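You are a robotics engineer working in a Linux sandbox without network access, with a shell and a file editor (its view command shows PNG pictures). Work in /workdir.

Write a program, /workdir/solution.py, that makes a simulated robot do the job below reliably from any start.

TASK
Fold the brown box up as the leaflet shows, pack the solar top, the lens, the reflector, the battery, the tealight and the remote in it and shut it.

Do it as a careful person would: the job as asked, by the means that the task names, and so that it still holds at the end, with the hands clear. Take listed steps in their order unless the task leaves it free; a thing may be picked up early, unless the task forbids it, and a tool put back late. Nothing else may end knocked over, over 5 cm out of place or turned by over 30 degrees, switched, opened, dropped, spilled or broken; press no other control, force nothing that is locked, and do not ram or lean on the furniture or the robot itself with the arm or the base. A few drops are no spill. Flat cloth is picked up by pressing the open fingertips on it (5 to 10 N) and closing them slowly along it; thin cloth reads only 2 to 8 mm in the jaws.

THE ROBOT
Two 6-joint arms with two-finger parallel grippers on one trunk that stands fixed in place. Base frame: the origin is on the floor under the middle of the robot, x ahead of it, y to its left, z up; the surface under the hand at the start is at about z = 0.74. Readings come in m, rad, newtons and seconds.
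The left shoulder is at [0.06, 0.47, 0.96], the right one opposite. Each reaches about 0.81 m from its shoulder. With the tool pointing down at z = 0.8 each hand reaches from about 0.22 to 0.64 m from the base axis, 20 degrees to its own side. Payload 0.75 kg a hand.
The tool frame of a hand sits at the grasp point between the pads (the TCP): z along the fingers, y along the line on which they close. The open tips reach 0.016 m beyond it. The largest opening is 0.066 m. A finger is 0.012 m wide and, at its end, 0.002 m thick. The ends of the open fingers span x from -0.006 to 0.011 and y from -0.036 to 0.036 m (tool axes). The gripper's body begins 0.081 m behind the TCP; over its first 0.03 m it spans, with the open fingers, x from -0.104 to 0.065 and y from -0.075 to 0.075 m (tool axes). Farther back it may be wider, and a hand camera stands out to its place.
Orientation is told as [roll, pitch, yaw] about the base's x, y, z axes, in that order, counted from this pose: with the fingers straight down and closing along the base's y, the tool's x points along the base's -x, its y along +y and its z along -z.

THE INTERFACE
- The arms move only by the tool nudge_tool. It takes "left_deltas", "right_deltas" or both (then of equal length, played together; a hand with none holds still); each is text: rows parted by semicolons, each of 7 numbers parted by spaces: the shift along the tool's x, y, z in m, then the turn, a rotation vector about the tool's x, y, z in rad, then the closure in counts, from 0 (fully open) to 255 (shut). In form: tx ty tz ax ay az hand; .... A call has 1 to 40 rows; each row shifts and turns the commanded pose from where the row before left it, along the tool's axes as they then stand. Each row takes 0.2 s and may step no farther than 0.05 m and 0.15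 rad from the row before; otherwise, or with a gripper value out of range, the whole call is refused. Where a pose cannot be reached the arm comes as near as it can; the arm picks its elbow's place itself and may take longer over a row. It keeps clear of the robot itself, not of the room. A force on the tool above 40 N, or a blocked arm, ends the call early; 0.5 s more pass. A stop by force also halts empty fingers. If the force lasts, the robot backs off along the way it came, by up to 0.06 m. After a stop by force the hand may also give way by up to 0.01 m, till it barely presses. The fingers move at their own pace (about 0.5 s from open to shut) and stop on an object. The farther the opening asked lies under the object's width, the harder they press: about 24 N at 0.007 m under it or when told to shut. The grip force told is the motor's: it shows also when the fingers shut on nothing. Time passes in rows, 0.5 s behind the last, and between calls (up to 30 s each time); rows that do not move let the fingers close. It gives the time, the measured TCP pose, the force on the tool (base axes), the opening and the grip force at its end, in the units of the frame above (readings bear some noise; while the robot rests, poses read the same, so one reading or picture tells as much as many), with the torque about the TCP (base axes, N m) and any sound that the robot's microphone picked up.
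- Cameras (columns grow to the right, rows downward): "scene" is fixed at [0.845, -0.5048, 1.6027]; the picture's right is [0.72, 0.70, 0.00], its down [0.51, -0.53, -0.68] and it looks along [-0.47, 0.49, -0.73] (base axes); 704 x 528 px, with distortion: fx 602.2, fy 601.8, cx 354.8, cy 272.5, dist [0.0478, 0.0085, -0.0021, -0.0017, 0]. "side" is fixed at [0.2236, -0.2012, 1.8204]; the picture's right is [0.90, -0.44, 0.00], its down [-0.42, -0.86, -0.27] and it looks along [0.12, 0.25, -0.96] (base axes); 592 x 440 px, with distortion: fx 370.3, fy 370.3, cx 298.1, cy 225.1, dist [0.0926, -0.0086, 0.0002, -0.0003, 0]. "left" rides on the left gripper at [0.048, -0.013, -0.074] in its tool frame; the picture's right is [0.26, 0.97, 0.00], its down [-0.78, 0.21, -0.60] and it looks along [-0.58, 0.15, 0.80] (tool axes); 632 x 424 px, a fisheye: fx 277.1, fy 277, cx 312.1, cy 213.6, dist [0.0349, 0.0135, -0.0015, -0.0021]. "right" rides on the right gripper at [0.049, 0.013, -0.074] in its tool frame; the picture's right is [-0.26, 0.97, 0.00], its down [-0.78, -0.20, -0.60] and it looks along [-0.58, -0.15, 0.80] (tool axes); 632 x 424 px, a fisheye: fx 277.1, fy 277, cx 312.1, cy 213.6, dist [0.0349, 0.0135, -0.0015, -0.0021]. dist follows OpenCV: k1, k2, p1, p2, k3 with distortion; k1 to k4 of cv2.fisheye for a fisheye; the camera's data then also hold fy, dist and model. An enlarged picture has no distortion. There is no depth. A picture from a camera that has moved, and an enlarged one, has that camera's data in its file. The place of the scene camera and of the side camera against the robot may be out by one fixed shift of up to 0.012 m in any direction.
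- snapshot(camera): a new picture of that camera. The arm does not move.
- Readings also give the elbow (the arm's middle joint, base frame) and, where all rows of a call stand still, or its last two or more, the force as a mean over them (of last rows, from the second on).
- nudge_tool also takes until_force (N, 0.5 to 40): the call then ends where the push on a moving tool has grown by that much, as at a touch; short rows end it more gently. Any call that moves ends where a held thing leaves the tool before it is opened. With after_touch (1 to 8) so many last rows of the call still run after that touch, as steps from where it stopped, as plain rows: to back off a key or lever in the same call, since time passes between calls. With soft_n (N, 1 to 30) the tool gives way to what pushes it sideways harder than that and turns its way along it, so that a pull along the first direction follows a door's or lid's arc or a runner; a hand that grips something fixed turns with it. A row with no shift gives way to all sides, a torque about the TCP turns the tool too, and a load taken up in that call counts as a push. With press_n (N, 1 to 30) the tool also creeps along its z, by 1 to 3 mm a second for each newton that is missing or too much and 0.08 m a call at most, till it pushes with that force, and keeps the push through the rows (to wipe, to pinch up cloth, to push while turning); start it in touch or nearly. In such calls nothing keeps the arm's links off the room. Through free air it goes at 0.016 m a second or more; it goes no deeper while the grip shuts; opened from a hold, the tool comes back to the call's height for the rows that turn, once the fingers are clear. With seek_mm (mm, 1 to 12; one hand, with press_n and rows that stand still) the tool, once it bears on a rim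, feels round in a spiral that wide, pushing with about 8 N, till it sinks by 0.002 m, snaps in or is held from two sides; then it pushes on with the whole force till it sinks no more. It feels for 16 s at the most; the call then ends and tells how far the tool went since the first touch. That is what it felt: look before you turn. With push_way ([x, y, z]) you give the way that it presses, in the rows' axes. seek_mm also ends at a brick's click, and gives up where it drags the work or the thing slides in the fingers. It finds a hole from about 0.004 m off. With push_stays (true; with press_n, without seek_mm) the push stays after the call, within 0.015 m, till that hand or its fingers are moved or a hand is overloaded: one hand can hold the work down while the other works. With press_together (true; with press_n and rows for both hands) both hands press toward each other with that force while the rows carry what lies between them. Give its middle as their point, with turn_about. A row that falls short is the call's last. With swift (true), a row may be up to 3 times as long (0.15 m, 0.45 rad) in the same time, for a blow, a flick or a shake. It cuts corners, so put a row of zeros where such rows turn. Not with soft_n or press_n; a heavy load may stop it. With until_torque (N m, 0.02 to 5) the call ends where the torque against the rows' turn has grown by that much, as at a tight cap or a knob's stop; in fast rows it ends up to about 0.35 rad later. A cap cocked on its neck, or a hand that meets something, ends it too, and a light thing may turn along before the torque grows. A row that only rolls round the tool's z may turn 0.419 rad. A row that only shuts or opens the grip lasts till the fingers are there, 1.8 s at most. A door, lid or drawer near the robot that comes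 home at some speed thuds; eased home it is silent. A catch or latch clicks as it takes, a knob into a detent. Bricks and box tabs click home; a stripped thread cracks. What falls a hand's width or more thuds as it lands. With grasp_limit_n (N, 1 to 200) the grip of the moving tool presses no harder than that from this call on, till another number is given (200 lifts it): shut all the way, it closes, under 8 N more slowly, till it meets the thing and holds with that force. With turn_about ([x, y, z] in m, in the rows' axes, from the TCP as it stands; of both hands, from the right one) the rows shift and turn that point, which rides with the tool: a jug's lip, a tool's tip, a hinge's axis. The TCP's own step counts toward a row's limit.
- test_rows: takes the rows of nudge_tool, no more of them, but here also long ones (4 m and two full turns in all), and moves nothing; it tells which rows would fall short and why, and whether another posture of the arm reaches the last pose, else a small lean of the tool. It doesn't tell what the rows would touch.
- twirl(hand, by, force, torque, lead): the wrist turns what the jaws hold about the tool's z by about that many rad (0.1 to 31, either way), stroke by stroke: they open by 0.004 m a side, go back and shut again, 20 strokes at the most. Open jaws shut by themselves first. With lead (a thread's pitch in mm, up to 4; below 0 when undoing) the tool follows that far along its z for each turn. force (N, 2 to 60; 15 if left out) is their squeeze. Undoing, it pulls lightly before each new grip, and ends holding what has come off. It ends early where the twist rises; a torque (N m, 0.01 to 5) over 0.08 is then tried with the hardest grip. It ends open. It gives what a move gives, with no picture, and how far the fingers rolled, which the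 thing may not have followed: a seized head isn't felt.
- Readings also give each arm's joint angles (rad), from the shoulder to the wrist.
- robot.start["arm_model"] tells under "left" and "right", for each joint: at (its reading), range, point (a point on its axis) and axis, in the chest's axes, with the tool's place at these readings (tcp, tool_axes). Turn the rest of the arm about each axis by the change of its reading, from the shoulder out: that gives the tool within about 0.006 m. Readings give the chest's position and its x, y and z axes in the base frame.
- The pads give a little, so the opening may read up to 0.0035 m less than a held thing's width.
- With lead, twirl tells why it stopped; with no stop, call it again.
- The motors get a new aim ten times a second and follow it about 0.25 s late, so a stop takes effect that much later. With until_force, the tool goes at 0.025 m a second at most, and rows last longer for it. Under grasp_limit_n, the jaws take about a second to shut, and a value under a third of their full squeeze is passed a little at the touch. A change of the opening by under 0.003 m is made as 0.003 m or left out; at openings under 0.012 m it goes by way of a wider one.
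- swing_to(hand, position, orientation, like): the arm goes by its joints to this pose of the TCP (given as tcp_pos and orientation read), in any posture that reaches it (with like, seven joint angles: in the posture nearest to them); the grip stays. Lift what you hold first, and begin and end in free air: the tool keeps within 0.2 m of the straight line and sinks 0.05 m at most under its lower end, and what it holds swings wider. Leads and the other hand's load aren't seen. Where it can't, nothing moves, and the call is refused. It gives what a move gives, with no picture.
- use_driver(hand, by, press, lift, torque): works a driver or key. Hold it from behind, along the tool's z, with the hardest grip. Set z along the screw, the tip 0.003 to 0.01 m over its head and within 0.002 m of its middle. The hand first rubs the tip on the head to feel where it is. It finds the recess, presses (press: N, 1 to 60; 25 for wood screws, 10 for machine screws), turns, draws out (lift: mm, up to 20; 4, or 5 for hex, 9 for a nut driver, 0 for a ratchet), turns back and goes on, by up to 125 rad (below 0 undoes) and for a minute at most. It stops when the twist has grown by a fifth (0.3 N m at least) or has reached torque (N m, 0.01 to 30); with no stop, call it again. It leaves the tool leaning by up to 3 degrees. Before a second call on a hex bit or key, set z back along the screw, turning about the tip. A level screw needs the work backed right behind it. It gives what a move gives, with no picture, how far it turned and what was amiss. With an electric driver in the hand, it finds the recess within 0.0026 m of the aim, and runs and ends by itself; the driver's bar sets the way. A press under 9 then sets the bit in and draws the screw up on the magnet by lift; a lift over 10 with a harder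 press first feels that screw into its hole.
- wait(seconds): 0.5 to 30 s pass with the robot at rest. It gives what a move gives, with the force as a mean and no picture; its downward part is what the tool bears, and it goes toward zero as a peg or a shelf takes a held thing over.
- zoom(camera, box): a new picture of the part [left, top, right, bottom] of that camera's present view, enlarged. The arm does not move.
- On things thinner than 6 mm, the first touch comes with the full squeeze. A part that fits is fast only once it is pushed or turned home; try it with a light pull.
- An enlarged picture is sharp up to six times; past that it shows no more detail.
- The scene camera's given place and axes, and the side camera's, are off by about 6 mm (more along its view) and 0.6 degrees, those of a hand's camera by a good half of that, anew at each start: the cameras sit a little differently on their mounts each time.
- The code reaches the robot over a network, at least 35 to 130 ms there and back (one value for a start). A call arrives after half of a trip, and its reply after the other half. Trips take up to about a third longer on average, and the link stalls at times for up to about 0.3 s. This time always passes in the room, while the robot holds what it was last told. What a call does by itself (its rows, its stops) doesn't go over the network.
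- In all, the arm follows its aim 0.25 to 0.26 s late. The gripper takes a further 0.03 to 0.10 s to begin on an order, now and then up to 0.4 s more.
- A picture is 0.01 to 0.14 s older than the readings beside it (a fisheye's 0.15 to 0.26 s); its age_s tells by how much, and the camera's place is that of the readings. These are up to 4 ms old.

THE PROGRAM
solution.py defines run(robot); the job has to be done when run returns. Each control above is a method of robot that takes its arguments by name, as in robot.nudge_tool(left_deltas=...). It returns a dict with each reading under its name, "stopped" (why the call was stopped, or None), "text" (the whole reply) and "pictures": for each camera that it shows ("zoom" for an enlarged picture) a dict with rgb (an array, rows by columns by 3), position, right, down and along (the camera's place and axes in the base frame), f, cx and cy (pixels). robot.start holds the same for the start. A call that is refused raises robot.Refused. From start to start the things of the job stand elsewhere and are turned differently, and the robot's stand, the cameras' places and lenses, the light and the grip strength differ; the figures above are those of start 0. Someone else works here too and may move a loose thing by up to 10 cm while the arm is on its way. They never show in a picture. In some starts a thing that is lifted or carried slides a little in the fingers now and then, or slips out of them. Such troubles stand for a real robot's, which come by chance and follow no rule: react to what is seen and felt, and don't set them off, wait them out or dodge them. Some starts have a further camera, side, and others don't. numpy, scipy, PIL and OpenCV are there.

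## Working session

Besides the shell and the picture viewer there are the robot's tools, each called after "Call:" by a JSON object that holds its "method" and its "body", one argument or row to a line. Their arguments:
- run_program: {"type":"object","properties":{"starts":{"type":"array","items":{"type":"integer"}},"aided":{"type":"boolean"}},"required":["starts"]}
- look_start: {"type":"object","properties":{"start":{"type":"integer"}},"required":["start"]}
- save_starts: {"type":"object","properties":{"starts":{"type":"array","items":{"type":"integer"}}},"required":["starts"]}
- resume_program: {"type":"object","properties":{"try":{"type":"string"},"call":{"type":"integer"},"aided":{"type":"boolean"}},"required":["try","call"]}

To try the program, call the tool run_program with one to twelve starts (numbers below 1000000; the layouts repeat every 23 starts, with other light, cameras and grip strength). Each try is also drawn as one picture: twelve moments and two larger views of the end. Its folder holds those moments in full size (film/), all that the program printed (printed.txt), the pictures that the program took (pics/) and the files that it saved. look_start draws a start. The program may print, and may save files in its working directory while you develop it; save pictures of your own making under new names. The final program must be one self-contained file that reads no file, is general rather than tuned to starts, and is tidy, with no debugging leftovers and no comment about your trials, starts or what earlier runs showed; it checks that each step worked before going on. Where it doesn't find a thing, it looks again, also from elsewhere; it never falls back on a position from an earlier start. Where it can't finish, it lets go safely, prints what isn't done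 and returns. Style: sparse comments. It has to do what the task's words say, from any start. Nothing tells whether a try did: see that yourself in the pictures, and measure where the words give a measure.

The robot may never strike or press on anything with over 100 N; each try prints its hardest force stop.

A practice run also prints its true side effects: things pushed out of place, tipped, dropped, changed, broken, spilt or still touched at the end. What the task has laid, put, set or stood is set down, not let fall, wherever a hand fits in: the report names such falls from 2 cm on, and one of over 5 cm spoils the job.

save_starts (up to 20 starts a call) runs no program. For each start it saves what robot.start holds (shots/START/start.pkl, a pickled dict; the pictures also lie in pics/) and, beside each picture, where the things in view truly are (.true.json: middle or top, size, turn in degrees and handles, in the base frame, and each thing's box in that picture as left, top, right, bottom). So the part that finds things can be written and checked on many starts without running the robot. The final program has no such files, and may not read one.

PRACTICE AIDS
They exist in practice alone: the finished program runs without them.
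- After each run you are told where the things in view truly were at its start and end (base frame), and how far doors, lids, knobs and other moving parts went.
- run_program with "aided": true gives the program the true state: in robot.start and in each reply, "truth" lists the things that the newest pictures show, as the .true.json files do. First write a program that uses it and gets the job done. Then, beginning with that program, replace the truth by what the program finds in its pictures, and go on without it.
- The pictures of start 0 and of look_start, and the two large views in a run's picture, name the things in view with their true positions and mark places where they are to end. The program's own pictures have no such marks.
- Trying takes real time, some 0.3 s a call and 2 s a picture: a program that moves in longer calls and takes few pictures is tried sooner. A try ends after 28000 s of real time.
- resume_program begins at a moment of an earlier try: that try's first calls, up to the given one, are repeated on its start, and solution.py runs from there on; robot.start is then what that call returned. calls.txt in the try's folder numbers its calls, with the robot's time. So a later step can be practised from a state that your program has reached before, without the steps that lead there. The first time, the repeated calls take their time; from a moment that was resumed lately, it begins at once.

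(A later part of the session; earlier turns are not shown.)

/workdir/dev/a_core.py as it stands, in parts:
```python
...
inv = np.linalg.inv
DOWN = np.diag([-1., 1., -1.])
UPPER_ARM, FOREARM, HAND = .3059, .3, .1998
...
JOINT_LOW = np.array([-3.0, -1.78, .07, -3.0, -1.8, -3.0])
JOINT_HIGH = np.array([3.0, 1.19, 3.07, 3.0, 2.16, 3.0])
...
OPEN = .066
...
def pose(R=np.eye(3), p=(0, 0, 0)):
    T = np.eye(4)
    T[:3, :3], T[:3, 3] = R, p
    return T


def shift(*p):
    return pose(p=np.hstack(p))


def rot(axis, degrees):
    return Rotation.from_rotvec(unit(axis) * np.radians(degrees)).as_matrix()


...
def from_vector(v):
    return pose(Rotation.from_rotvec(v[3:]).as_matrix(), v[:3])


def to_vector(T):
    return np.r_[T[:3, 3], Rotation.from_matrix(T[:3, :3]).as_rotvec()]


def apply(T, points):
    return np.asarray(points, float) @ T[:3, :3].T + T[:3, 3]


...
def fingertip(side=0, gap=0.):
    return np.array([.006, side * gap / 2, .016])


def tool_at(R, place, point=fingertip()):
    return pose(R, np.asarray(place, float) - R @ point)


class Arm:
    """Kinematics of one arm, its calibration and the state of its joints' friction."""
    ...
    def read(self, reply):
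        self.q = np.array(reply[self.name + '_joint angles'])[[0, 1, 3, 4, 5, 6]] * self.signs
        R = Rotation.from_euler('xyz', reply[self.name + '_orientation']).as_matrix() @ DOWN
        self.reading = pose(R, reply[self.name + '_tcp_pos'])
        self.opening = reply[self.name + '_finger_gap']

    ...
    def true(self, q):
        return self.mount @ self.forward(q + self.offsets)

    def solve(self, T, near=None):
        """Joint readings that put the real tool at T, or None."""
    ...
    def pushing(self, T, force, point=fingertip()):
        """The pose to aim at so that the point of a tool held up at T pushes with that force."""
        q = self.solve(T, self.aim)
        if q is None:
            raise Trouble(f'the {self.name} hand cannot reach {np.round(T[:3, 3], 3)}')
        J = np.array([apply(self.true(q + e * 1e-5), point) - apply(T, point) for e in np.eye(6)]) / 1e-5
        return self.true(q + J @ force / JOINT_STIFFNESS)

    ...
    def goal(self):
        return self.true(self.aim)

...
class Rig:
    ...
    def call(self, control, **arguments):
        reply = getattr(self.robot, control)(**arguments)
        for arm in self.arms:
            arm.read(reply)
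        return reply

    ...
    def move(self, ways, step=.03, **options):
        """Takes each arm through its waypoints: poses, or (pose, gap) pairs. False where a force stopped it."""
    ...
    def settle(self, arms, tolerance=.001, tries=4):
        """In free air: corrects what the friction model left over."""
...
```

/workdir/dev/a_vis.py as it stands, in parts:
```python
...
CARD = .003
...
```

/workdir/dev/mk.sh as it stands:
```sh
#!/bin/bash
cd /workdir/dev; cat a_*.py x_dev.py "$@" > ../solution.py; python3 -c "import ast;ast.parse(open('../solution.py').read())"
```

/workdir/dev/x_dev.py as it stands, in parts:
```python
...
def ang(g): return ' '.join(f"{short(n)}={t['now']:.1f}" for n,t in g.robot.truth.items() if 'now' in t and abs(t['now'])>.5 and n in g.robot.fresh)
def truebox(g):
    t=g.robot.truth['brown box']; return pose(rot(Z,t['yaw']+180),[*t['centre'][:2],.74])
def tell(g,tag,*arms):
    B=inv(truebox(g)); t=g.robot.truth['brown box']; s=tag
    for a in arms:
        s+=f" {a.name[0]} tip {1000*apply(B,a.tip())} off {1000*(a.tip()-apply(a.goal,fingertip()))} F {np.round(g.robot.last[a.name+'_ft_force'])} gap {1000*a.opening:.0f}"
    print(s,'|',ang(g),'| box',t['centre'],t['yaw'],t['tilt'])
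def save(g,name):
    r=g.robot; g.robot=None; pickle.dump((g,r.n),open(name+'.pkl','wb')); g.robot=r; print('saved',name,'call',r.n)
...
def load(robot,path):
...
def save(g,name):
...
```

```bash
cd /workdir/dev; cat x5.py; echo ------; cat x6.py; tail -60 ../runs/023_start7/printed.txt; ls ../shots/7/pics; cat ../shots/7/pics/000_scene.true.json | head -c 5000
```

```text
def run(robot):
    g=load(robot,'020_start7/up'); L,R=g.left,g.right; g.call('wait',seconds=.5)
    name='brown box right front ear'; B=truebox(g); x=-.124
    def way(a,back=0):
        M=turn(X,a,[0,.103,.0015]); R0=rot(X,-np.clip(65-a,0,45))@DOWN
        if a<83: return B@tool_at(R0,apply(M,[x,.161,0])+[0,back,0],fingertip(1,OPEN)-[0,0,.008])
        return B@tool_at(R0,apply(M,[x,.153,-back]),fingertip(1,OPEN))
    now=lambda: g.robot.truth[name]['now']
    g.move({L:[way(15,.015)]},step=.01); a0=15
    for top,hold in ((90,0),(120,0),(120,0),(120,5),(120,30),(140,0),(155,0),(155,10),(155,30),(170,0)):
        g.move({L:[way(a) for a in np.arange(a0,top+.1,5)]},step=.006); a1=now(); F=np.round(g.robot.last['left_ft_force'])
        if hold: g.call('wait',seconds=hold)
        a0=max(25,top-95)
        g.move({L:[way(a) for a in np.arange(top,a0-.1,-5)]},step=.006); a2=now()
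        g.call('wait',seconds=3); print(top,hold,'reached',a1,F,'back',a2,now(),ang(g))
    for i in range(3): g.call('wait',seconds=30); print(now())
    save(g,'up')
------
def run(robot):
    g=load(robot,'017_start7/cal'); L,R=g.left,g.right; g.call('wait',seconds=.5)
    B=truebox(g); name='brown box right side'; now=lambda: g.robot.truth[name]['now']
    RL=rot(X,-40)@rot(Z,-90)@DOWN
    g.move({L:[(B@tool_at(RL,[0,.06,.05]),.03)]}); g.move({L:[B@tool_at(RL,[0,.06,.008])]},step=.01); g.settle([L])
    g.move({L:[L.pushing(B@tool_at(RL,[0,.06,.003]),-20*Z)]},step=.004); tell(g,'hold',L)
    for al,Fn in ((10,15),(18,15),(6,19),(25,15)):
      for stage in (1,2):
        B=truebox(g)
        R0=rot(Y,-al)@rot(Z,90)@DOWN; side=1 if R0[0,1]<0 else -1; P=fingertip(side,OPEN)
        def at(p,F=(0,0,0)): return R.pushing(B@tool_at(R0,p,P),B[:3,:3]@F,P)
        def t(tag): print(tag,1000*apply(inv(B)@R.now,P),np.round(g.robot.last['right_ft_force']),ang(g))
        print('case',al,Fn,stage)
        if stage==1: g.move({R:[at([-.16,-.05,.02])]})
        g.move({R:[at([-.156,-.05,.005])]},step=.006)
        g.move({R:[at([-.156,-.05,0.0],[0,0,-4])]},step=.003); z0=apply(inv(B)@R.now,P)[2]
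        g.move({R:[at([-.1515,-.05,z0],[Fn,0,-4])]},step=.003); t('in')
        def arc(a,F=Fn): M=turn(Y,a,[-.1015,0,.0015]); return at(apply(M,[-.1515,-.05,z0]),M[:3,:3]@[F,0,0])
        if stage==1:
            g.move({R:[arc(0),arc(11)]},step=.003); t('a 11'); g.move({R:[arc(8,0),at([-.158,-.05,.006])]},step=.004); t('released'); continue
        for a in np.arange(10,51,10):
            g.move({R:[arc(a-10),arc(a-5),arc(a)]},step=.003); t(f'a {a}')
            if now()<3: break
        g.move({R:[arc(a,0),at([-.175,-.05,.03])]},step=.006); t('released')
      if now()>5: break
    save(g,'up')
hold l tip [-2.6 61.2  2.5] off [ 13.1 -15.   36.2] F [-4.  4. 27.] gap 29 |  | box [0.462, -0.051, 0.741] -179.0 0
case 10 15 1
in [-150.9  -49.3   -1.2] [-17. -15.   8.] 
a 11 [-146.8  -47.6    4.8] [  2.  12. -11.] Nside=6.2
released [-156.   -49.8    4.3] [ 8. 12. -6.] Nside=0.6
case 10 15 2
in [-151.2  -49.9   -1.3] [-19. -17.  12.] Nside=0.6
a 10 [-145.9  -48.6    2.9] [ -3.   3. -10.] Nside=5.3
a 20 [-131.1  -55.    14.2] [ 0.  1. -7.] Nside=0.8
released [-175.7  -50.7   27.6] [ 7.  9. -7.] Nside=0.8
case 18 15 1
in [-150.9  -50.5   -0.8] [-19. -18.  10.] Nside=0.6
a 11 [-150.5  -50.1    3.6] [  0.  10. -12.] Nside=5.7
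released [-157.9  -50.9    4.3] [ 7. 11. -6.] Nside=1.1
case 18 15 2
in [-150.5  -49.6   -0.4] [-20. -19.  11.] Nside=1.2
a 10 [-149.7  -48.9    3.4] [ -1.   8. -12.] Nside=5.8
a 20 [-149.1  -48.8    8.8] [ -5.   1. -14.] Nside=12.2
a 30 [-148.4  -49.6   12.8] [ -4.   3. -15.] Nside=17.1
a 40 [-131.2  -55.6   25.5] [ 0.  1. -8.] Nside=1.2
released [-175.6  -50.1   28.8] [ 6. 10. -6.] Nside=1.2
case 6 19 1
in [-148.5  -49.2   -1.5] [-22. -18.  10.] Nside=0.7
a 11 [-141.9  -49.7    2.3] [  2.   9. -11.] Nside=5.4
released [-158.4  -49.4    4.1] [ 8. 11. -6.] Nside=3.2
case 6 19 2
in [-147.3  -48.5   -1. ] [-20. -13.  14.] Nside=3.0
a 10 [-145.2  -47.9    1.5] [ -1.   7. -10.] Nside=5.9
a 20 [-144.3  -48.     6.5] [ -8.  -2. -11.] Nside=12.0
a 30 [-143.5  -47.9   12.2] [ -6.  -0. -12.] Nside=18.6
a 40 [-143.3  -49.2   14.5] [ -6.   0. -10.] Nside=20.1
a 50 [-125.7  -61.7   19.5] [-3. -4. -3.] Nside=4.5
released [-175.4  -49.7   27.3] [ 8. 10. -6.] Nside=4.5
case 25 15 1
in [-148.6  -49.     0.9] [-13. -14.   5.] Nside=7.1
a 11 [-147.4  -48.9    6.3] [ -0.   7. -12.] Nside=14.0
released [-158.4  -49.8    4.6] [ 6. 11. -8.] Nside=7.0
case 25 15 2
in [-148.5  -50.9   -0.9] [-14. -12.   7.] Nside=7.3
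a 10 [-147.6  -49.7    5.1] [  0.   6. -12.] Nside=15.4
a 20 [-147.5  -51.1    9.8] [ -3.   3. -12.] Nside=18.7
a 30 [-147.2  -52.    14.1] [ -2.   2. -13.] Nside=22.6
a 40 [-146.2  -52.2   18.1] [ -2.   1. -14.] Nside=26.3
a 50 [-144.   -52.3   22.5] [ -5.   0. -12.] Nside=31.4
released [-175.6  -50.2   28.6] [ 6. 11. -6.] Nside=10.6
saved up call 114
000_left.json
000_left.png
000_left.true.json
000_right.json
000_right.png
000_right.true.json
000_scene.json
000_scene.png
000_scene.true.json
000_side.json
000_side.png
000_side.true.json
{"time_s": 0.0, "things": [{"name": "brown box", "centre": [0.462, -0.051, 0.741], "size": [0.203, 0.213, 0.003], "yaw": -179.0, "tilt": 0, "foot_top_z": [0.74, 0.743], "box": [338, 236, 466, 338]}, {"name": "solar top", "centre": [0.328, 0.237, 0.75], "size": [0.052, 0.052, 0.02], "yaw": 12.0, "tilt": 0, "foot_top_z": [0.74, 0.76], "box": [291, 198, 313, 218]}, {"name": "brown box inside", "top": [0.462, -0.053, 0.743], "size": [0.176, 0.176], "yaw": -179.0}, {"name": "lens", "centre": [0.311, 0.319, 0.751], "size": [0.051, 0.051, 0.022], "yaw": 13.0, "tilt": 0, "foot_top_z": [0.74, 0.762], "box": [292, 181, 297, 197]}, {"name": "reflector", "centre": [0.423, 0.219, 0.752], "size": [0.044, 0.044, 0.025], "yaw": 0.0, "tilt": 0, "foot_top_z": [0.74, 0.765], "box": [333, 196, 350, 213]}, {"name": "battery", "centre": [0.46, 0.361, 0.748], "size": [0.052, 0.034, 0.017], "yaw": 7.0, "tilt": 0, "foot_top_z": [0.74, 0.757], "box": [326, 158, 347, 173]}, {"name": "tealight", "centre": [0.532, 0.234, 0.753], "size": [0.038, 0.038, 0.026], "yaw": 45.0, "tilt": 0, "foot_top_z": [0.74, 0.766], "box": [372, 182, 388, 197]}, {"name": "remote", "centre": [0.632, 0.242, 0.748], "size": [0.058, 0.034, 0.016], "yaw": 14.0, "tilt": 0, "foot_top_z": [0.74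, 0.756], "box": [402, 170, 427, 188]}, {"name": "brown box right front ear", "centre": [0.332, 0.079, 0.741], "handles": [[0.336, 0.102, 0.741]], "moves": "turns", "axis": [1.0, 0.02, 0.0], "pivot": [0.332, 0.049, 0.741], "now": -0.0, "shut_open": [90.0, 0.0], "box": [313, 244, 338, 268]}, {"name": "brown box right side", "centre": [0.335, -0.054, 0.741], "moves": "turns", "axis": [-0.02, 1.0, 0.0], "pivot": [0.36, -0.053, 0.741], "now": 0.0, "shut_open": [90.0, 0.0], "box": [318, 262, 376, 345]}, {"name": "brown box inner wall", "centre": [0.458, 0.138, 0.741], "handles": [[0.458, 0.155, 0.741]], "moves": "turns", "axis": [1.0, 0.02, 0.0], "pivot": [0.459, 0.113, 0.741], "now": 0.0, "shut_open": [90.0, 0.0], "box": [325, 208, 408, 242]}, {"name": "brown box wall top", "centre": [0.459, 0.11, 0.741], "moves": "turns", "axis": [1.0, 0.02, 0.0], "pivot": [0.459, 0.106, 0.741], "now": -0.0, "shut_open": [90.0, 0.0], "box": [331, 220, 410, 245]}, {"name": "brown box front wall", "centre": [0.459, 0.081, 0.741], "moves": "turns", "axis": [1.0, 0.02, 0.0], "pivot": [0.46, 0.055, 0.741], "now": -0.0, "shut_open": [90.0, 0.0], "box": [330, 222, 420, 261]}, {"name": "brown box right back ear", "centre": [0.337, -0.185, 0.741], "handles": [[0.342, -0.207, 0.741]], "moves": "turns", "axis": [-1.0, -0.02, 0.0], "pivot": [0.336, -0.157, 0.741], "now": 0.0, "shut_open": [90.0, 0.0], "box": [353, 337, 387, 368]}, {"name": "brown box left front ear", "centre": [0.586, 0.084, 0.741], "handles": [[0.576, 0.106, 0.741]], "moves": "turns", "axis": [1.0, 0.02, 0.0], "pivot": [0.588, 0.054, 0.741], "now": -0.0, "shut_open": [90.0, 0.0], "box": [411, 216, 439, 237]}, {"name": "brown box back wall", "centre": [0.464, -0.184, 0.741], "moves": "turns", "axis": [-1.0, -0.02, 0.0], "pivot": [0.464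, -0.158, 0.741], "now": -0.0, "shut_open": [90.0, 0.0], "box": [377, 307, 479, 360]}]}
```

View /workdir/start0/pics/000_scene.png

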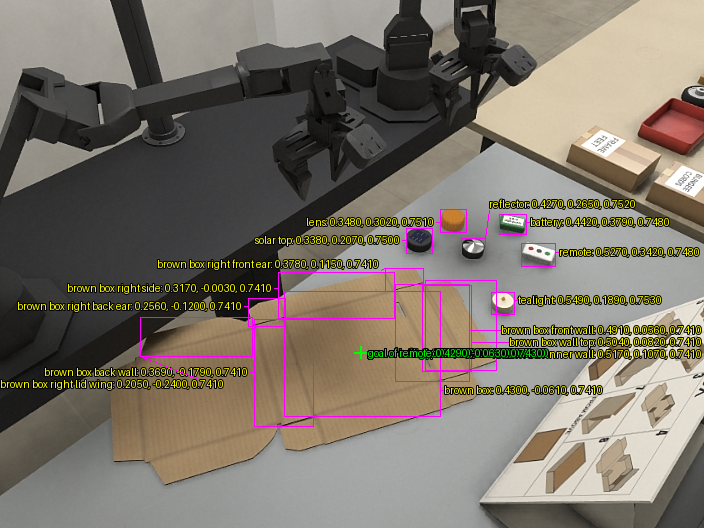

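```bash
cd /workdir/dev; cat > x7.py <<'EOF'
TIP_CORNER=.011
def stance(arm,B,lean,tilt=0):
    s=1 if arm.name=='left' else -1
    return B[:3,:3]@rot(Y,tilt)@rot(X,-s*lean)@rot(Z,-s*90)@DOWN
CORNER=np.array([.011,0,.016])
def press_pose(arm,B,xy,lean,z=CARD): return tool_at(stance(arm,B,lean),apply(B,[*xy,z]),CORNER)
def run(robot):
    g=load(robot,'017_start7/cal'); L,R=g.left,g.right; g.call('wait',seconds=.5)
    B=truebox(g); spots={L:(0,.13),R:(0,-.22)}
    g.move({a:[(press_pose(a,B,p,25,.05),.02)] for a,p in spots.items()})
    g.move({a:[press_pose(a,B,p,25,.008)] for a,p in spots.items()},step=.015); g.settle([L,R])
    g.move({a:[a.pushing(press_pose(a,B,p,25),-7*Z,CORNER)] for a,p in spots.items()},step=.004); tell(g,'press',L,R)
    G=shift(.40,-.10,.74); v=to_vector(inv(B)@G)
    for t in (.25,.5,.75,1):
        C=B@from_vector(v*t)
        g.move({a:[a.pushing(press_pose(a,C,p,25),-7*Z,CORNER)] for a,p in spots.items()},step=.008); tell(g,'drag',L,R)
    g.move({a:[shift(0,0,.01)@a.now,shift(0,0,.05)@a.now] for a in spots},step=.01); tell(g,'up',L,R)
    save(g,'drag')
EOF
./mk.sh x7.py; python3 - <<'EOF'
import json,glob
names=set()
for s in range(23):
    for f in glob.glob(f'/workdir/shots/{s}/pics/*.true.json'):
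        for t in json.load(open(f))['things']:
            names.add(t['name'])
            if 'leaflet' in t['name'] and 'scene' in f: print(s,t)
print(names)
EOF
```

```text
{'reflector', 'lens', 'brown box right front ear', 'brown box wall top', 'remote', 'brown box', 'brown box inside', 'brown box back wall', 'brown box right lid wing', 'brown box right back ear', 'battery', 'brown box right side', 'brown box left side', 'brown box left front ear', 'solar top', 'brown box left back ear', 'brown box front wall', 'brown box inner wall', 'brown box lid', 'stock carton', 'tealight'}
```

Call:
{"method": "resume_program", "body": {
  "try": "017_start7",
  "call": 51,
  "aided": true
}}

```text
start 7: the program ran to its end; ended at 98 s after 13 calls; force stops 0; side effects: none; picture: runs/024_start7/film.png
truly, at the start (base frame, m): brown box middle [0.462, -0.051, 0.741], turned -179.0 degrees; solar top middle [0.328, 0.237, 0.75], turned 12.0 degrees; brown box inside top [0.462, -0.053, 0.743], turned -179.0 degrees; lens middle [0.311, 0.319, 0.751], turned 13.0 degrees; reflector middle [0.423, 0.219, 0.752], turned 0.0 degrees; battery middle [0.46, 0.361, 0.748], turned 7.0 degrees; tealight middle [0.532, 0.234, 0.753], turned 45.0 degrees; remote middle [0.632, 0.242, 0.748], turned 14.0 degrees; brown box right front ear middle [0.332, 0.079, 0.741], turned to -0.0 degrees (shut 90.0, open 0.0); brown box right side middle [0.335, -0.054, 0.741], turned to 0.0 degrees (shut 90.0, open 0.0); brown box inner wall middle [0.458, 0.138, 0.741], turned to 0.0 degrees (shut 90.0, open 0.0); brown box wall top middle [0.459, 0.11, 0.741], turned to -0.0 degrees (shut 90.0, open 0.0); brown box front wall middle [0.459, 0.081, 0.741],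 turned to -0.0 degrees (shut 90.0, open 0.0); brown box right back ear middle [0.337, -0.185, 0.741], turned to 0.0 degrees (shut 90.0, open 0.0); brown box left front ear middle [0.586, 0.084, 0.741], turned to -0.0 degrees (shut 90.0, open 0.0); brown box back wall middle [0.464, -0.184, 0.741], turned to -0.0 degrees (shut 90.0, open 0.0)
truly, at the end (base frame, m): brown box middle [0.422, -0.088, 0.742], turned -178.0 degrees; solar top middle [0.328, 0.237, 0.75], turned 12.0 degrees; brown box inside top [0.422, -0.09, 0.743], turned -178.0 degrees; lens middle [0.311, 0.319, 0.751], turned 13.0 degrees; reflector middle [0.423, 0.219, 0.752], turned 0.0 degrees; battery middle [0.46, 0.361, 0.748], turned 7.0 degrees; tealight middle [0.532, 0.234, 0.753], turned 45.0 degrees; remote middle [0.632, 0.242, 0.748], turned 14.0 degrees; brown box front wall middle [0.418, 0.044, 0.741], turned to -0.0 degrees (shut 90.0, open 0.0); brown box wall top middle [0.417, 0.073, 0.742], turned to 0.1 degrees (shut 90.0, open 0.0); brown box lid middle [0.43, -0.347, 0.741], turned to 0.0 degrees (shut 90.0, open 0.0); brown box inner wall middle [0.416, 0.101, 0.742], turned to 0.0 degrees (shut 90.0, open 0.0); brown box right lid wing middle [0.313, -0.354, 0.742], turned to 0.1 degrees (shut 90.0, open 0.0); brown box back wall middle [0.426, -0.22, 0.742], turned to -0.0 degrees (shut 90.0, open 0.0); brown box right front ear middle [0.291, 0.04, 0.742], turned to 0.0 degrees (shut 90.0, open 0.0); brown box left front ear middle [0.545, 0.048, 0.742], turned to 0.0 degrees (shut 90.0, open 0.0)
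truly, parts that move: brown box right front ear turns from 90 (shut) to 0 (open) degrees: -0 at the start, -0 to -0 on the way, 0 at the end; brown box right side turns from 90 (shut) to 0 (open) degrees: 0 at the start, 0 to 0 on the way, 0 at the end; brown box inner wall turns from 90 (shut) to 0 (open) degrees: 0 at the start, 0 to 0 on the way, 0 at the end; brown box wall top turns from 90 (shut) to 0 (open) degrees: -0 at the start, -0 to 0.1 on the way, 0.1 at the end; brown box front wall turns from 90 (shut) to 0 (open) degrees: -0 at the start, -0 to -0 on the way, -0 at the end; brown box right back ear turns from 90 (shut) to 0 (open) degrees: 0 at the start, 0 to 0 on the way, 0 at the end; brown box left front ear turns from 90 (shut) to 0 (open) degrees: -0 at the start, -0 to -0 on the way, 0 at the end; brown box back wall turns from 90 (shut) to 0 (open) degrees: -0 at the start, -0 to -0 on the way, -0 at the end
press l tip [ -2.3 128.1   2.6] off [ 3.1 -2.4  8.2] F [ 2.  1. 10.] gap 20 r tip [  -2.5 -217.7    2.8] off [2.5 0.1 4.7] F [-2. -0. 11.] gap 20 |  | box [0.462, -0.051, 0.741] -179.0 0
drag l tip [ -2.9 128.6   2.4] off [10.3  4.1  8. ] F [12. -7. -2.] gap 20 r tip [ -11.2 -221.3    3.5] off [3.  2.4 4.8] F [11.  4. -3.] gap 20 |  | box [0.455, -0.057, 0.742] -179.0 0
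drag l tip [ -5.4 127.7   2.7] off [11.7  4.3  8.3] F [ 8. -4. -0.] gap 20 r tip [ -16.3 -224.6    3.2] off [3.2 0.1 3.9] F [ 9.  2. -2.] gap 20 |  | box [0.444, -0.068, 0.742] -179.0 0
drag l tip [ -8.3 125.7   3.3] off [13.6  5.3  9. ] F [10. -6. -1.] gap 20 r tip [ -22.8 -227.5    3.1] off [2.8 0.3 3.3] F [10.  2. -3.] gap 20 |  | box [0.434, -0.077, 0.742] -179.0 0
drag l tip [-10.8 124.3   3.3] off [12.8  4.6  9. ] F [10. -6.  0.] gap 20 r tip [ -31.2 -227.6    3.7] off [3.5 0.7 3.3] F [ 9.  2. -4.] gap 20 |  | box [0.423, -0.088, 0.742] -178.0 0
up l tip [ -8.4 126.3  51.8] off [ 1.3  2.1 -1.5] F [ 2. -2. -8.] gap 20 r tip [ -29.  -227.9   53.8] off [ 1.2 -0.2  0.1] F [-0.  1. -9.] gap 20 |  | box [0.422, -0.088, 0.742] -178.0 0
saved drag call 64
```

```bash
cd /workdir/dev
cat > a_fold.py <<'EOF'


def corner(side=0, gap=0.):
    """The fingertip's corner that is lowest when the hand leans towards its camera."""
    return np.array([.011, side * gap / 2, .016])


def hinge(x, y, heading):
    """A crease's frame on the flat blank: x runs out along the flap, z up."""
    return pose(rot(Z, heading), (x, y, CARD / 2))


def stance(arm, H, lean, tilt=0):
    """Tool axes that close along H's x, point back along it by tilt and lean to the shoulder; and which finger is outermost."""
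    side = np.sign((arm.shoulder - H[:3, 3]) @ H[:3, 1])
    return H[:3, :3] @ rot(Y, tilt) @ rot(X, -side * lean) @ rot(Z, -side * 90) @ DOWN, side


class Hold:
    """One hand that pins the card to the table."""

    def __init__(self, rig, arm, B, spot, lean=35, force=20):
        self.rig, self.arm, self.force = rig, arm, force
        self.T = tool_at(stance(arm, B, lean)[0], apply(B, [*spot, CARD]), corner())
        rig.move({arm: [(shift(0, 0, .08) @ self.T, .02)]})
        rig.move({arm: [shift(0, 0, .005) @ self.T]}, step=.02)
        rig.settle([arm], .002)
        rig.move({arm: [self.against(0 * Z)]}, step=.004)

    def against(self, push):
        return self.arm.pushing(self.T, -.7 * push * [1, 1, 0] - (self.force + .7 * max(push[2], 0)) * Z, corner())

    def release(self, height=.08):
        self.rig.move({self.arm: [shift(0, 0, .004) @ self.T]}, step=.008)
        self.rig.move({self.arm: [shift(0, 0, height) @ self.T]})
EOF
cat > x8.py <<'EOF'
def polar(a): return np.array([np.cos(np.radians(a)),0,np.sin(np.radians(a))])
def side(g,B,H,arm,hold,name,reach=.05,lean=30,al=22):
    now=lambda: g.robot.truth[name]['now']
    H=B@H; R0,s=stance(arm,H,lean,al); P=corner(s,OPEN)
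    def where(): return apply(inv(H)@arm.now,P)
    def push(steps,step=.003,R=R0):
        F=[H[:3,:3]@np.array(f,float) for p,f in steps]
        return g.move({arm:[arm.pushing(tool_at(R,apply(H,p),P),f,P) for (p,_),f in zip(steps,F)],hold.arm:[hold.against(f) for f in F]},step=step)
    def t(tag): print(tag,1000*where(),np.round(g.robot.last[arm.name+'_ft_force']),ang(g),g.robot.truth['brown box']['centre'][:2],g.robot.truth['brown box']['yaw'])
    g.move({arm:[(tool_at(R0,apply(H,[reach+.008,0,.06]),P),OPEN)]})
    for attempt,top in enumerate((7,18,32,60)):
        g.move({arm:[tool_at(R0,apply(H,[reach+.005,0,.004]),P)]},step=.01)
        push([([reach+.005,0,-.0015],[0,0,-4])]); z0=where()[2]
        Fn=15 if attempt<3 else 10
        push([([reach,0,z0],[-Fn,0,-3])]); t('in'); p0=where(); Ft=2; a=0
        while a<top:
            steps=[]
            for _ in range(2):
                a+=min(3.5,top-a); steps.append((p0+reach*(polar(a)-X),-Fn*polar(a)+(Ft+.15*a)*polar(a+90)))
            push(steps); e=where()-steps[-1][0]; Ft-=500*e@polar(a+90); t(f' a {a} Ft {Ft+.15*a:.1f} e {1000*e@polar(a):.1f} {1000*e@polar(a+90):.1f}')
            if e@polar(a)<-.009: break
        p=where(); push([(p,[0,0,0]),([reach+.008,0,p[2]],[0,0,0])],step=.005); t('released')
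        if now()>15: break
def run(robot):
    g=load(robot,'024_start7/drag'); L,R=g.left,g.right; g.call('wait',seconds=.5)
    B=truebox(g)
    hold=Hold(g,L,B,(-.06,-.03),40); tell(g,'hold',L)
    side(g,B,hinge(.1015,-.03,0),R,hold,'brown box left side',lean=38)
    g.hold=hold
    save(g,'far')
EOF
./mk.sh x8.py
```

```text
(no output)
```

Call:
{"method": "resume_program", "body": {
  "try": "024_start7",
  "call": 64,
  "aided": true
}}

```text
start 7: the program crashed; ended at 109 s after 7 calls; force stops 0; side effects: spares box is still touched; picture: runs/025_start7/film.png
truly, at the start (base frame, m): brown box middle [0.462, -0.051, 0.741], turned -179.0 degrees; solar top middle [0.328, 0.237, 0.75], turned 12.0 degrees; brown box inside top [0.462, -0.053, 0.743], turned -179.0 degrees; lens middle [0.311, 0.319, 0.751], turned 13.0 degrees; reflector middle [0.423, 0.219, 0.752], turned 0.0 degrees; battery middle [0.46, 0.361, 0.748], turned 7.0 degrees; tealight middle [0.532, 0.234, 0.753], turned 45.0 degrees; remote middle [0.632, 0.242, 0.748], turned 14.0 degrees; brown box right front ear middle [0.332, 0.079, 0.741], turned to -0.0 degrees (shut 90.0, open 0.0); brown box right side middle [0.335, -0.054, 0.741], turned to 0.0 degrees (shut 90.0, open 0.0); brown box inner wall middle [0.458, 0.138, 0.741], turned to 0.0 degrees (shut 90.0, open 0.0); brown box wall top middle [0.459, 0.11, 0.741], turned to -0.0 degrees (shut 90.0, open 0.0); brown box front wall middle [0.459, 0.081, 0.741], turned to -0.0 degrees (shut 90.0, open 0.0); brown box right back ear middle [0.337, -0.185, 0.741], turned to 0.0 degrees (shut 90.0, open 0.0); brown box left front ear middle [0.586, 0.084, 0.741], turned to -0.0 degrees (shut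 90.0, open 0.0); brown box back wall middle [0.464, -0.184, 0.741], turned to -0.0 degrees (shut 90.0, open 0.0)
truly, at the end (base frame, m): brown box middle [0.422, -0.088, 0.741], turned -178.0 degrees; solar top middle [0.328, 0.237, 0.75], turned 12.0 degrees; brown box inside top [0.422, -0.09, 0.743], turned -178.0 degrees; lens middle [0.311, 0.319, 0.751], turned 13.0 degrees; reflector middle [0.423, 0.219, 0.752], turned 0.0 degrees; battery middle [0.46, 0.361, 0.748], turned 7.0 degrees; tealight middle [0.532, 0.234, 0.753], turned 45.0 degrees; remote middle [0.632, 0.242, 0.748], turned 14.0 degrees; brown box right side middle [0.295, -0.092, 0.741], turned to 0.1 degrees (shut 90.0, open 0.0); brown box lid middle [0.43, -0.347, 0.742], turned to -0.1 degrees (shut 90.0, open 0.0); brown box right lid wing middle [0.313, -0.354, 0.742], turned to 0.1 degrees (shut 90.0, open 0.0); brown box back wall middle [0.426, -0.22, 0.742], turned to 0.1 degrees (shut 90.0, open 0.0); brown box right back ear middle [0.299, -0.224, 0.741], turned to 0.1 degrees (shut 90.0, open 0.0); brown box left lid wing middle [0.547, -0.347, 0.742], turned to 0.1 degrees (shut 90.0, open 0.0); brown box front wall middle [0.418, 0.044, 0.742], turned to 0.0 degrees (shut 90.0, open 0.0); brown box right front ear middle [0.291, 0.041, 0.742], turned to 0.0 degrees (shut 90.0, open 0.0)
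truly, parts that move: brown box right front ear turns from 90 (shut) to 0 (open) degrees: -0 at the start, -0 to -0 on the way, 0 at the end; brown box right side turns from 90 (shut) to 0 (open) degrees: 0 at the start, 0 to 0.1 on the way, 0.1 at the end; brown box inner wall turns from 90 (shut) to 0 (open) degrees: 0 at the start, 0 to 0 on the way, 0 at the end; brown box wall top turns from 90 (shut) to 0 (open) degrees: -0 at the start, -0 to 0.1 on the way, 0.1 at the end; brown box front wall turns from 90 (shut) to 0 (open) degrees: -0 at the start, -0 to -0 on the way, 0 at the end; brown box right back ear turns from 90 (shut) to 0 (open) degrees: 0 at the start, 0 to 0.1 on the way, 0.1 at the end; brown box left front ear turns from 90 (shut) to 0 (open) degrees: -0 at the start, -0 to -0 on the way, 0 at the end; brown box back wall turns from 90 (shut) to 0 (open) degrees: -0 at the start, -0 to 0.1 on the way, 0.1 at the end
hold l tip [-62.8 -31.4   4.6] off [ 12.  -20.   43.9] F [-0.  2. 25.] gap 20 |  | box [0.422, -0.088, 0.741] -178.0 0
Traceback (most recent call last):
  File "solution.py", line 468, in run
    side(g,B,hinge(.1015,-.03,0),R,hold,'brown box left side',lean=38)
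    ~~~~^^^^^^^^^^^^^^^^^^^^^^^^^^^^^^^^^^^^^^^^^^^^^^^^^^^^^^^^^^^^^^
  File "solution.py", line 450, in side
    g.move({arm:[(tool_at(R0,apply(H,[reach+.008,0,.06]),P),OPEN)]})
    ~~~~~~^^^^^^^^^^^^^^^^^^^^^^^^^^^^^^^^^^^^^^^^^^^^^^^^^^^^^^^^^^
  File "solution.py", line 189, in move
    raise Trouble(f'the {arm.name} hand cannot reach {np.round(T[:3, 3], 3)}')
<run_path>.Trouble: the right hand cannot reach [ 0.6 -0.1  0.8]
```

```bash
cd /workdir/dev; cat > off.py <<'EOF'
import glob
src=''.join(open(f).read() for f in sorted(glob.glob('/workdir/dev/a_*.py')))+open('/workdir/dev/x_dev.py').read()
exec(src)
np.set_printoptions(precision=3)
def start(s): return pickle.load(open(f'/workdir/shots/{s}/start.pkl','rb'))
class Fake:
    def __init__(s,n): s.start=start(n); s.Refused=Exception
def dist(arm,T): return np.linalg.norm(T[:3,3]-HAND*T[:3,2]-arm.shoulder)
EOF
cat > t1.py <<'EOF'
from off import *
g=Rig(Fake(7)); L,R=g.arms
print([ (np.round(start(s)['arm_model']['right']['point'][1]+np.array(start(s)['chest position']),3)).tolist() for s in range(0,23,4)])
for xc in (.38,.40,.42):
  for yc in (-.10,-.14):
    B=shift(xc,yc,.74)
    for al,lean in ((22,30),(22,40),(15,30),(15,40)):
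        H=B@hinge(.1015,-.03,0); R0,s=stance(R,H,lean,al); T=tool_at(R0,apply(H,[.058,0,0]),corner(s,OPEN)); q=R.solve(T)
        Th=tool_at(stance(L,B,40)[0],apply(B,[-.06,-.03,CARD]),corner())
        print(xc,yc,al,lean,round(dist(R,T),3),q,round(dist(L,Th),3))
EOF
python3 t1.py
```

```text
[[0.06, -0.47, 0.96], [0.06, -0.47, 0.96], [0.06, -0.47, 0.96], [0.06, -0.47, 0.96], [0.06, -0.47, 0.96], [0.06, -0.47, 0.96]]
0.38 -0.1 22 30 0.575 [ 0.434  1.104  0.839  0.649  1.355 -1.227] 0.539
0.38 -0.1 22 40 0.557 [ 0.388  1.055  1.009  0.836  1.249 -1.392] 0.539
0.38 -0.1 15 30 0.554 [ 0.452  1.003  1.035  0.637  1.169 -1.324] 0.539
0.38 -0.1 15 40 0.537 [ 0.403  0.978  1.161  0.851  1.097 -1.517] 0.539
0.38 -0.14 22 30 0.559 [ 0.369  1.033  0.986  0.644  1.331 -1.323] 0.574
0.38 -0.14 22 40 0.543 [ 0.319  1.004  1.118  0.829  1.254 -1.478] 0.574
0.38 -0.14 15 30 0.537 [ 0.385  0.943  1.158  0.642  1.153 -1.418] 0.574
0.38 -0.14 15 40 0.523 [ 0.332  0.932  1.259  0.851  1.107 -1.604] 0.574
0.4 -0.1 22 30 0.593 None 0.549
0.4 -0.1 22 40 0.575 [ 0.374  1.137  0.837  0.813  1.318 -1.332] 0.549
0.4 -0.1 15 30 0.572 [ 0.437  1.081  0.873  0.617  1.244 -1.284] 0.549
0.4 -0.1 15 40 0.555 [ 0.388  1.044  1.021  0.822  1.155 -1.465] 0.549
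0.4 -0.14 22 30 0.578 [ 0.357  1.12   0.806  0.63   1.412 -1.276] 0.583
0.4 -0.14 22 40 0.562 [ 0.308  1.076  0.965  0.808  1.316 -1.424] 0.583
0.4 -0.14 15 30 0.556 [ 0.371  1.012  1.016  0.622  1.219 -1.381] 0.583
0.4 -0.14 15 40 0.541 [ 0.32   0.993  1.128  0.823  1.16  -1.555] 0.583
0.42 -0.1 22 30 0.611 None 0.559
0.42 -0.1 22 40 0.594 None 0.559
0.42 -0.1 15 30 0.59 [ 0.422  1.186  0.66   0.598  1.342 -1.231] 0.559
0.42 -0.1 15 40 0.574 [ 0.375  1.126  0.852  0.794  1.225 -1.406] 0.559
0.42 -0.14 22 30 0.597 None 0.593
0.42 -0.14 22 40 0.581 [ 0.297  1.168  0.775  0.789  1.392 -1.359] 0.593
0.42 -0.14 15 30 0.575 [ 0.359  1.096  0.843  0.604  1.298 -1.337] 0.593
0.42 -0.14 15 40 0.56 [ 0.308  1.065  0.977  0.798  1.222 -1.5  ] 0.593
```

View /workdir/runs/025_start7/film.png

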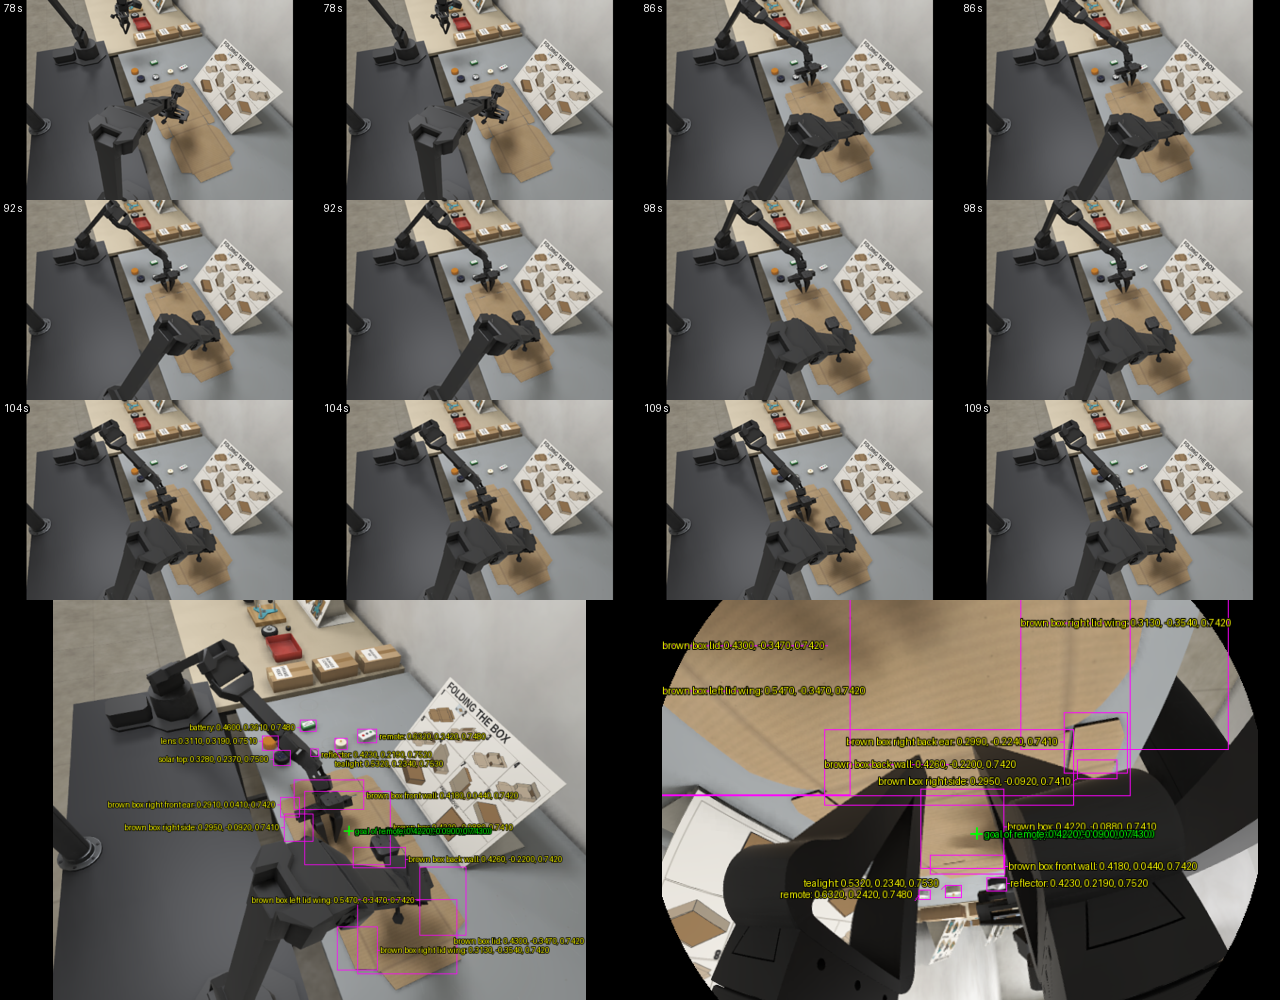

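```bash
cd /workdir/dev; python3 - <<'EOF'
s=open('x8.py').read()
s=s[:s.index('def run')]+'''def over(g,B,H,arm,hold,name,reach=.05,lean=30,top=150,start=20,stiff=1.):
    H=B@H
    def T(a,out=0):
        R,s=stance(arm,H,lean,np.interp(a,[20,60,120],[15,0,0])); P=corner(s,OPEN)
        p=np.interp(a,[20,60],[reach,reach-.006])*polar(a)-(.0015+out)*polar(a+90)-np.interp(a,[20,60],[.007,0])*np.array([np.sin(.38),0,np.cos(.38)])
        return tool_at(R,apply(H,p),P),P,p
    def where(): return apply(inv(H)@arm.now,T(0)[1])
    def t(tag): print(tag,1000*where(),np.round(g.robot.last[arm.name+'_ft_force']),ang(g),g.robot.truth['brown box']['centre'][:2],g.robot.truth['brown box']['yaw'])
    g.move({arm:[shift(.012*H[:3,0])@T(start)[0]]},step=.01); g.settle([arm],.002); a=start; Ft=0
    while a<top:
        ways={arm:[],hold.arm:[]}
        for _ in range(2):
            a=min(a+6,top); Ta,P,p=T(a); F=H[:3,:3]@polar(a+90)*(Ft+stiff*(3+.19*a))
            ways[arm].append(arm.pushing(Ta,F,P)); ways[hold.arm].append(hold.against(F))
        ok=g.move(ways,step=.005); e=where()-p; Ft-=500*e@polar(a+90); t(f' a {a} F {np.linalg.norm(F):.1f} e {1000*e@polar(a):.1f} {1000*e@polar(a+90):.1f}')
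        if not ok: break
    g.call('wait',seconds=12); t('held')
    g.move({arm:[T(b)[0] for b in np.arange(a,70,-10)]+[shift(.015*H[:3,0])@T(70)[0]],hold.arm:[hold.against(0*Z)]},step=.008); t('rest')
    g.move({arm:[shift(0,0,.06)@arm.goal]})
def run(robot):
    g=load(robot,'024_start7/drag'); L,R=g.left,g.right; g.call('wait',seconds=.5)
    B=truebox(g)
    hold=Hold(g,L,B,(.04,0),40); tell(g,'hold',L)
    side(g,B,hinge(-.1015,0,180),R,hold,'brown box right side',lean=15)
    g.hold=hold; save(g,'lifted')
    over(g,truebox(g),hinge(-.1015,0,180),R,hold,'brown box right side',lean=25)
    save(g,'near')
'''
open('x8.py','w').write(s)
EOF
./mk.sh x8.py
```

```text
(no output)
```

Call:
{"method": "resume_program", "body": {
  "try": "024_start7",
  "call": 64,
  "aided": true
}}

```text
start 7: the program crashed; ended at 112 s after 8 calls; force stops 0; side effects: spares box is still touched; picture: runs/026_start7/film.png
truly, at the start (base frame, m): brown box middle [0.462, -0.051, 0.741], turned -179.0 degrees; solar top middle [0.328, 0.237, 0.75], turned 12.0 degrees; brown box inside top [0.462, -0.053, 0.743], turned -179.0 degrees; lens middle [0.311, 0.319, 0.751], turned 13.0 degrees; reflector middle [0.423, 0.219, 0.752], turned 0.0 degrees; battery middle [0.46, 0.361, 0.748], turned 7.0 degrees; tealight middle [0.532, 0.234, 0.753], turned 45.0 degrees; remote middle [0.632, 0.242, 0.748], turned 14.0 degrees; brown box right front ear middle [0.332, 0.079, 0.741], turned to -0.0 degrees (shut 90.0, open 0.0); brown box right side middle [0.335, -0.054, 0.741], turned to 0.0 degrees (shut 90.0, open 0.0); brown box inner wall middle [0.458, 0.138, 0.741], turned to 0.0 degrees (shut 90.0, open 0.0); brown box wall top middle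 [0.459, 0.11, 0.741], turned to -0.0 degrees (shut 90.0, open 0.0); brown box front wall middle [0.459, 0.081, 0.741], turned to -0.0 degrees (shut 90.0, open 0.0); brown box right back ear middle [0.337, -0.185, 0.741], turned to 0.0 degrees (shut 90.0, open 0.0); brown box left front ear middle [0.586, 0.084, 0.741], turned to -0.0 degrees (shut 90.0, open 0.0); brown box back wall middle [0.464, -0.184, 0.741], turned to -0.0 degrees (shut 90.0, open 0.0)
truly, at the end (base frame, m): brown box middle [0.422, -0.088, 0.741], turned -178.0 degrees; solar top middle [0.328, 0.237, 0.75], turned 12.0 degrees; brown box inside top [0.422, -0.09, 0.743], turned -178.0 degrees; lens middle [0.311, 0.319, 0.751], turned 13.0 degrees; reflector middle [0.423, 0.219, 0.752], turned 0.0 degrees; battery middle [0.46, 0.361, 0.748], turned 7.0 degrees; tealight middle [0.532, 0.234, 0.753], turned 45.0 degrees; remote middle [0.632, 0.242, 0.748], turned 14.0 degrees; brown box right side middle [0.295, -0.092, 0.741], turned to 0.0 degrees (shut 90.0, open 0.0); brown box left side middle [0.549, -0.084, 0.741], turned to 0.0 degrees (shut 90.0, open 0.0); brown box right front ear middle [0.291, 0.041, 0.742], turned to 0.0 degrees (shut 90.0, open 0.0); brown box front wall middle [0.418, 0.044, 0.741], turned to 0.0 degrees (shut 90.0, open 0.0); brown box right back ear middle [0.299, -0.224, 0.741], turned to 0.0 degrees (shut 90.0, open 0.0); brown box back wall middle [0.426, -0.22, 0.741], turned to 0.0 degrees (shut 90.0, open 0.0); brown box left front ear middle [0.545, 0.048, 0.742], turned to 0.0 degrees (shut 90.0, open 0.0); brown box wall top middle [0.417, 0.073, 0.742], turned to 0.1 degrees (shut 90.0, open 0.0)
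truly, parts that move: brown box right front ear turns from 90 (shut) to 0 (open) degrees: -0 at the start, -0 to -0 on the way, 0 at the end; brown box right side turns from 90 (shut) to 0 (open) degrees: 0 at the start, 0 to 0 on the way, 0 at the end; brown box inner wall turns from 90 (shut) to 0 (open) degrees: 0 at the start, 0 to 0 on the way, 0 at the end; brown box wall top turns from 90 (shut) to 0 (open) degrees: -0 at the start, -0 to 0.1 on the way, 0.1 at the end; brown box front wall turns from 90 (shut) to 0 (open) degrees: -0 at the start, -0 to -0 on the way, 0 at the end; brown box right back ear turns from 90 (shut) to 0 (open) degrees: 0 at the start, 0 to 0 on the way, 0 at the end; brown box left front ear turns from 90 (shut) to 0 (open) degrees: -0 at the start, -0 to -0 on the way, 0 at the end; brown box back wall turns from 90 (shut) to 0 (open) degrees: -0 at the start, -0 to -0 on the way, 0 at the end
hold l tip [39.2 -0.6  3.9] off [ 16.  -17.3  46.3] F [-6.  7. 25.] gap 20 |  | box [0.422, -0.088, 0.741] -178.0 0
Traceback (most recent call last):
  File "solution.py", line 487, in run
    side(g,B,hinge(-.1015,0,180),R,hold,'brown box right side',lean=15)
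    ~~~~^^^^^^^^^^^^^^^^^^^^^^^^^^^^^^^^^^^^^^^^^^^^^^^^^^^^^^^^^^^^^^^
  File "solution.py", line 455, in side
    push([([reach,0,z0],[-Fn,0,-3])]); t('in'); p0=where(); Ft=2; a=0
    ~~~~^^^^^^^^^^^^^^^^^^^^^^^^^^^^^
  File "solution.py", line 448, in push
    return g.move({arm:[arm.pushing(tool_at(R,apply(H,p),P),f,P) for (p,_),f in zip(steps,F)],hold.arm:[hold.against(f) for f in F]},step=step)
           ~~~~~~^^^^^^^^^^^^^^^^^^^^^^^^^^^^^^^^^^^^^^^^^^^^^^^^^^^^^^^^^^^^^^^^^^^^^^^^^^^^^^^^^^^^^^^^^^^^^^^^^^^^^^^^^^^^^^^^^^^^^^^^^^^^^^
  File "solution.py", line 189, in move
    raise Trouble(f'the {arm.name} hand cannot reach {np.round(T[:3, 3], 3)}')
<run_path>.Trouble: the left hand cannot reach [ 0.4 -0.1  0.7]
```

```bash
cd /workdir/dev; cat > dry.py <<'EOF'
"""dry.py xN.py : runs an experiment with ideal arms; reports reach margins and hand clearances"""
import sys,io,contextlib
from off import *
from scipy.spatial import cKDTree
def boxpts(lo,hi,h=.008):
    ax=[np.linspace(a,b,max(2,int((b-a)/h)+1)) for a,b in zip(lo,hi)]
    P=np.stack(np.meshgrid(*ax),-1).reshape(-1,3)
    return P[np.any(np.isclose(P,lo)|np.isclose(P,hi),1)]
def hand(arm,gap):
    s=-1 if arm.name=='left' else 1
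    body=[boxpts((-.02,-.076,-.1),(.02,.076,-.072)),boxpts((-.034,-.04,-.19),(.034,.04,-.095)),boxpts((.039,s*.013-.014,-.097),(.065,s*.013+.014,-.074)),boxpts((-.104,-.026,-.14),(-.03,.026,-.085))]
    f=[]
    for t in np.linspace(.12,1.3,14):
        u=min(t,1); z=.016-.065*t
        for sg in (1,-1):
            for x in np.linspace(.001-.028*u,.011+.018*u,5):
                for y in (gap/2+.008*u,gap/2+.002+.025*u): f.append((x,sg*y,z))
    return np.vstack(body),np.array(f)
LOG=[]; real={}
op=Arm.pushing
def pushing(s,T,F,point=fingertip()):
    A=op(s,T,F,point); real[s.name,tuple(np.round(A[:3,3],5))]=T; return A
Arm.pushing=pushing
def call(g,control,**kw):
    g.robot.n+=1; pts={}; row={}
    for a in g.arms:
        T=real.get((a.name,tuple(np.round(a.goal[:3,3],5))),a.goal); q=a.solve(T,a.aim); a.q=a.aim if q is None else q; a.opening=a.gap
        b,f=hand(a,a.gap); b=apply(T,b); f=apply(T,f); P=np.vstack([b,f]); pts[a]=P
        n=a.name[0]
        row[n+'.reach']=.603-dist(a,a.goal); row[n+'.joint']=min((a.aim-JOINT_LOW).min(),(JOINT_HIGH-a.aim).min()); row[n+'.q4']=abs(a.aim[4])
        row[n+'.bodyz']=b[:,2].min()-.74; row[n+'.fingerz']=f[:,2].min()-.74; low=P[P[:,2]<.86]
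        if len(low): row[n+'.xmin']=low[:,0].min(); row[n+'.leaflet']=(.60+.6*(low[:,2]-.74)-low[:,0]).min()
    row['hands']=cKDTree(pts[g.left]).query(pts[g.right])[0].min()
    LOG.append(row); return {'stopped':None}
Rig.call=call
def report(tag=''):
    keys=sorted({k for r in LOG for k in r}); sys.stderr.write(tag+' '+str(len(LOG))+' calls: '+' '.join(f"{k}={min(r.get(k,9) for r in LOG):.3f}" for k in keys)+'\n'); LOG.clear()
def save(g,name): report(name)
exec(open(sys.argv[1]).read())
BOX=[float(v) for v in sys.argv[2].split(',')] if len(sys.argv)>2 else [.422,-.088,2]
class T0(dict):
    def __missing__(s,k): return {'now':20.,'centre':[BOX[0],BOX[1],.741],'yaw':BOX[2]-180,'tilt':0}
class Zero(dict):
    def __missing__(s,k): return np.zeros(3)
ol=load
def load(robot,p):
    g=ol(robot,p); g.robot.truth=T0(); g.robot.last=Zero(); return g
try:
    with contextlib.redirect_stdout(io.StringIO()): run(Fake(7))
finally: report('end') if LOG else 0
EOF
sed -i 's/Hold(g,L,B,(.04,0),40)/Hold(g,L,B,(0,.07),40)/; s/hinge(-.1015,0,180)/hinge(-.1015,.07,180)/g' x8.py; python3 dry.py x8.py && ./mk.sh x8.py
```

```text
lifted 10 calls: hands=0.022 l.bodyz=0.037 l.fingerz=0.008 l.joint=0.275 l.leaflet=0.145 l.q4=0.475 l.reach=0.097 l.xmin=0.341 r.bodyz=0.061 r.fingerz=0.005 r.joint=0.554 r.leaflet=0.220 r.q4=0.425 r.reach=0.169 r.xmin=0.175
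near 15 calls: hands=0.001 l.bodyz=0.037 l.fingerz=0.008 l.joint=0.267 l.leaflet=0.145 l.q4=0.475 l.reach=0.102 l.xmin=0.341 r.bodyz=0.069 r.fingerz=0.015 r.joint=0.383 r.leaflet=0.192 r.q4=0.213 r.reach=0.109 r.xmin=0.190
```

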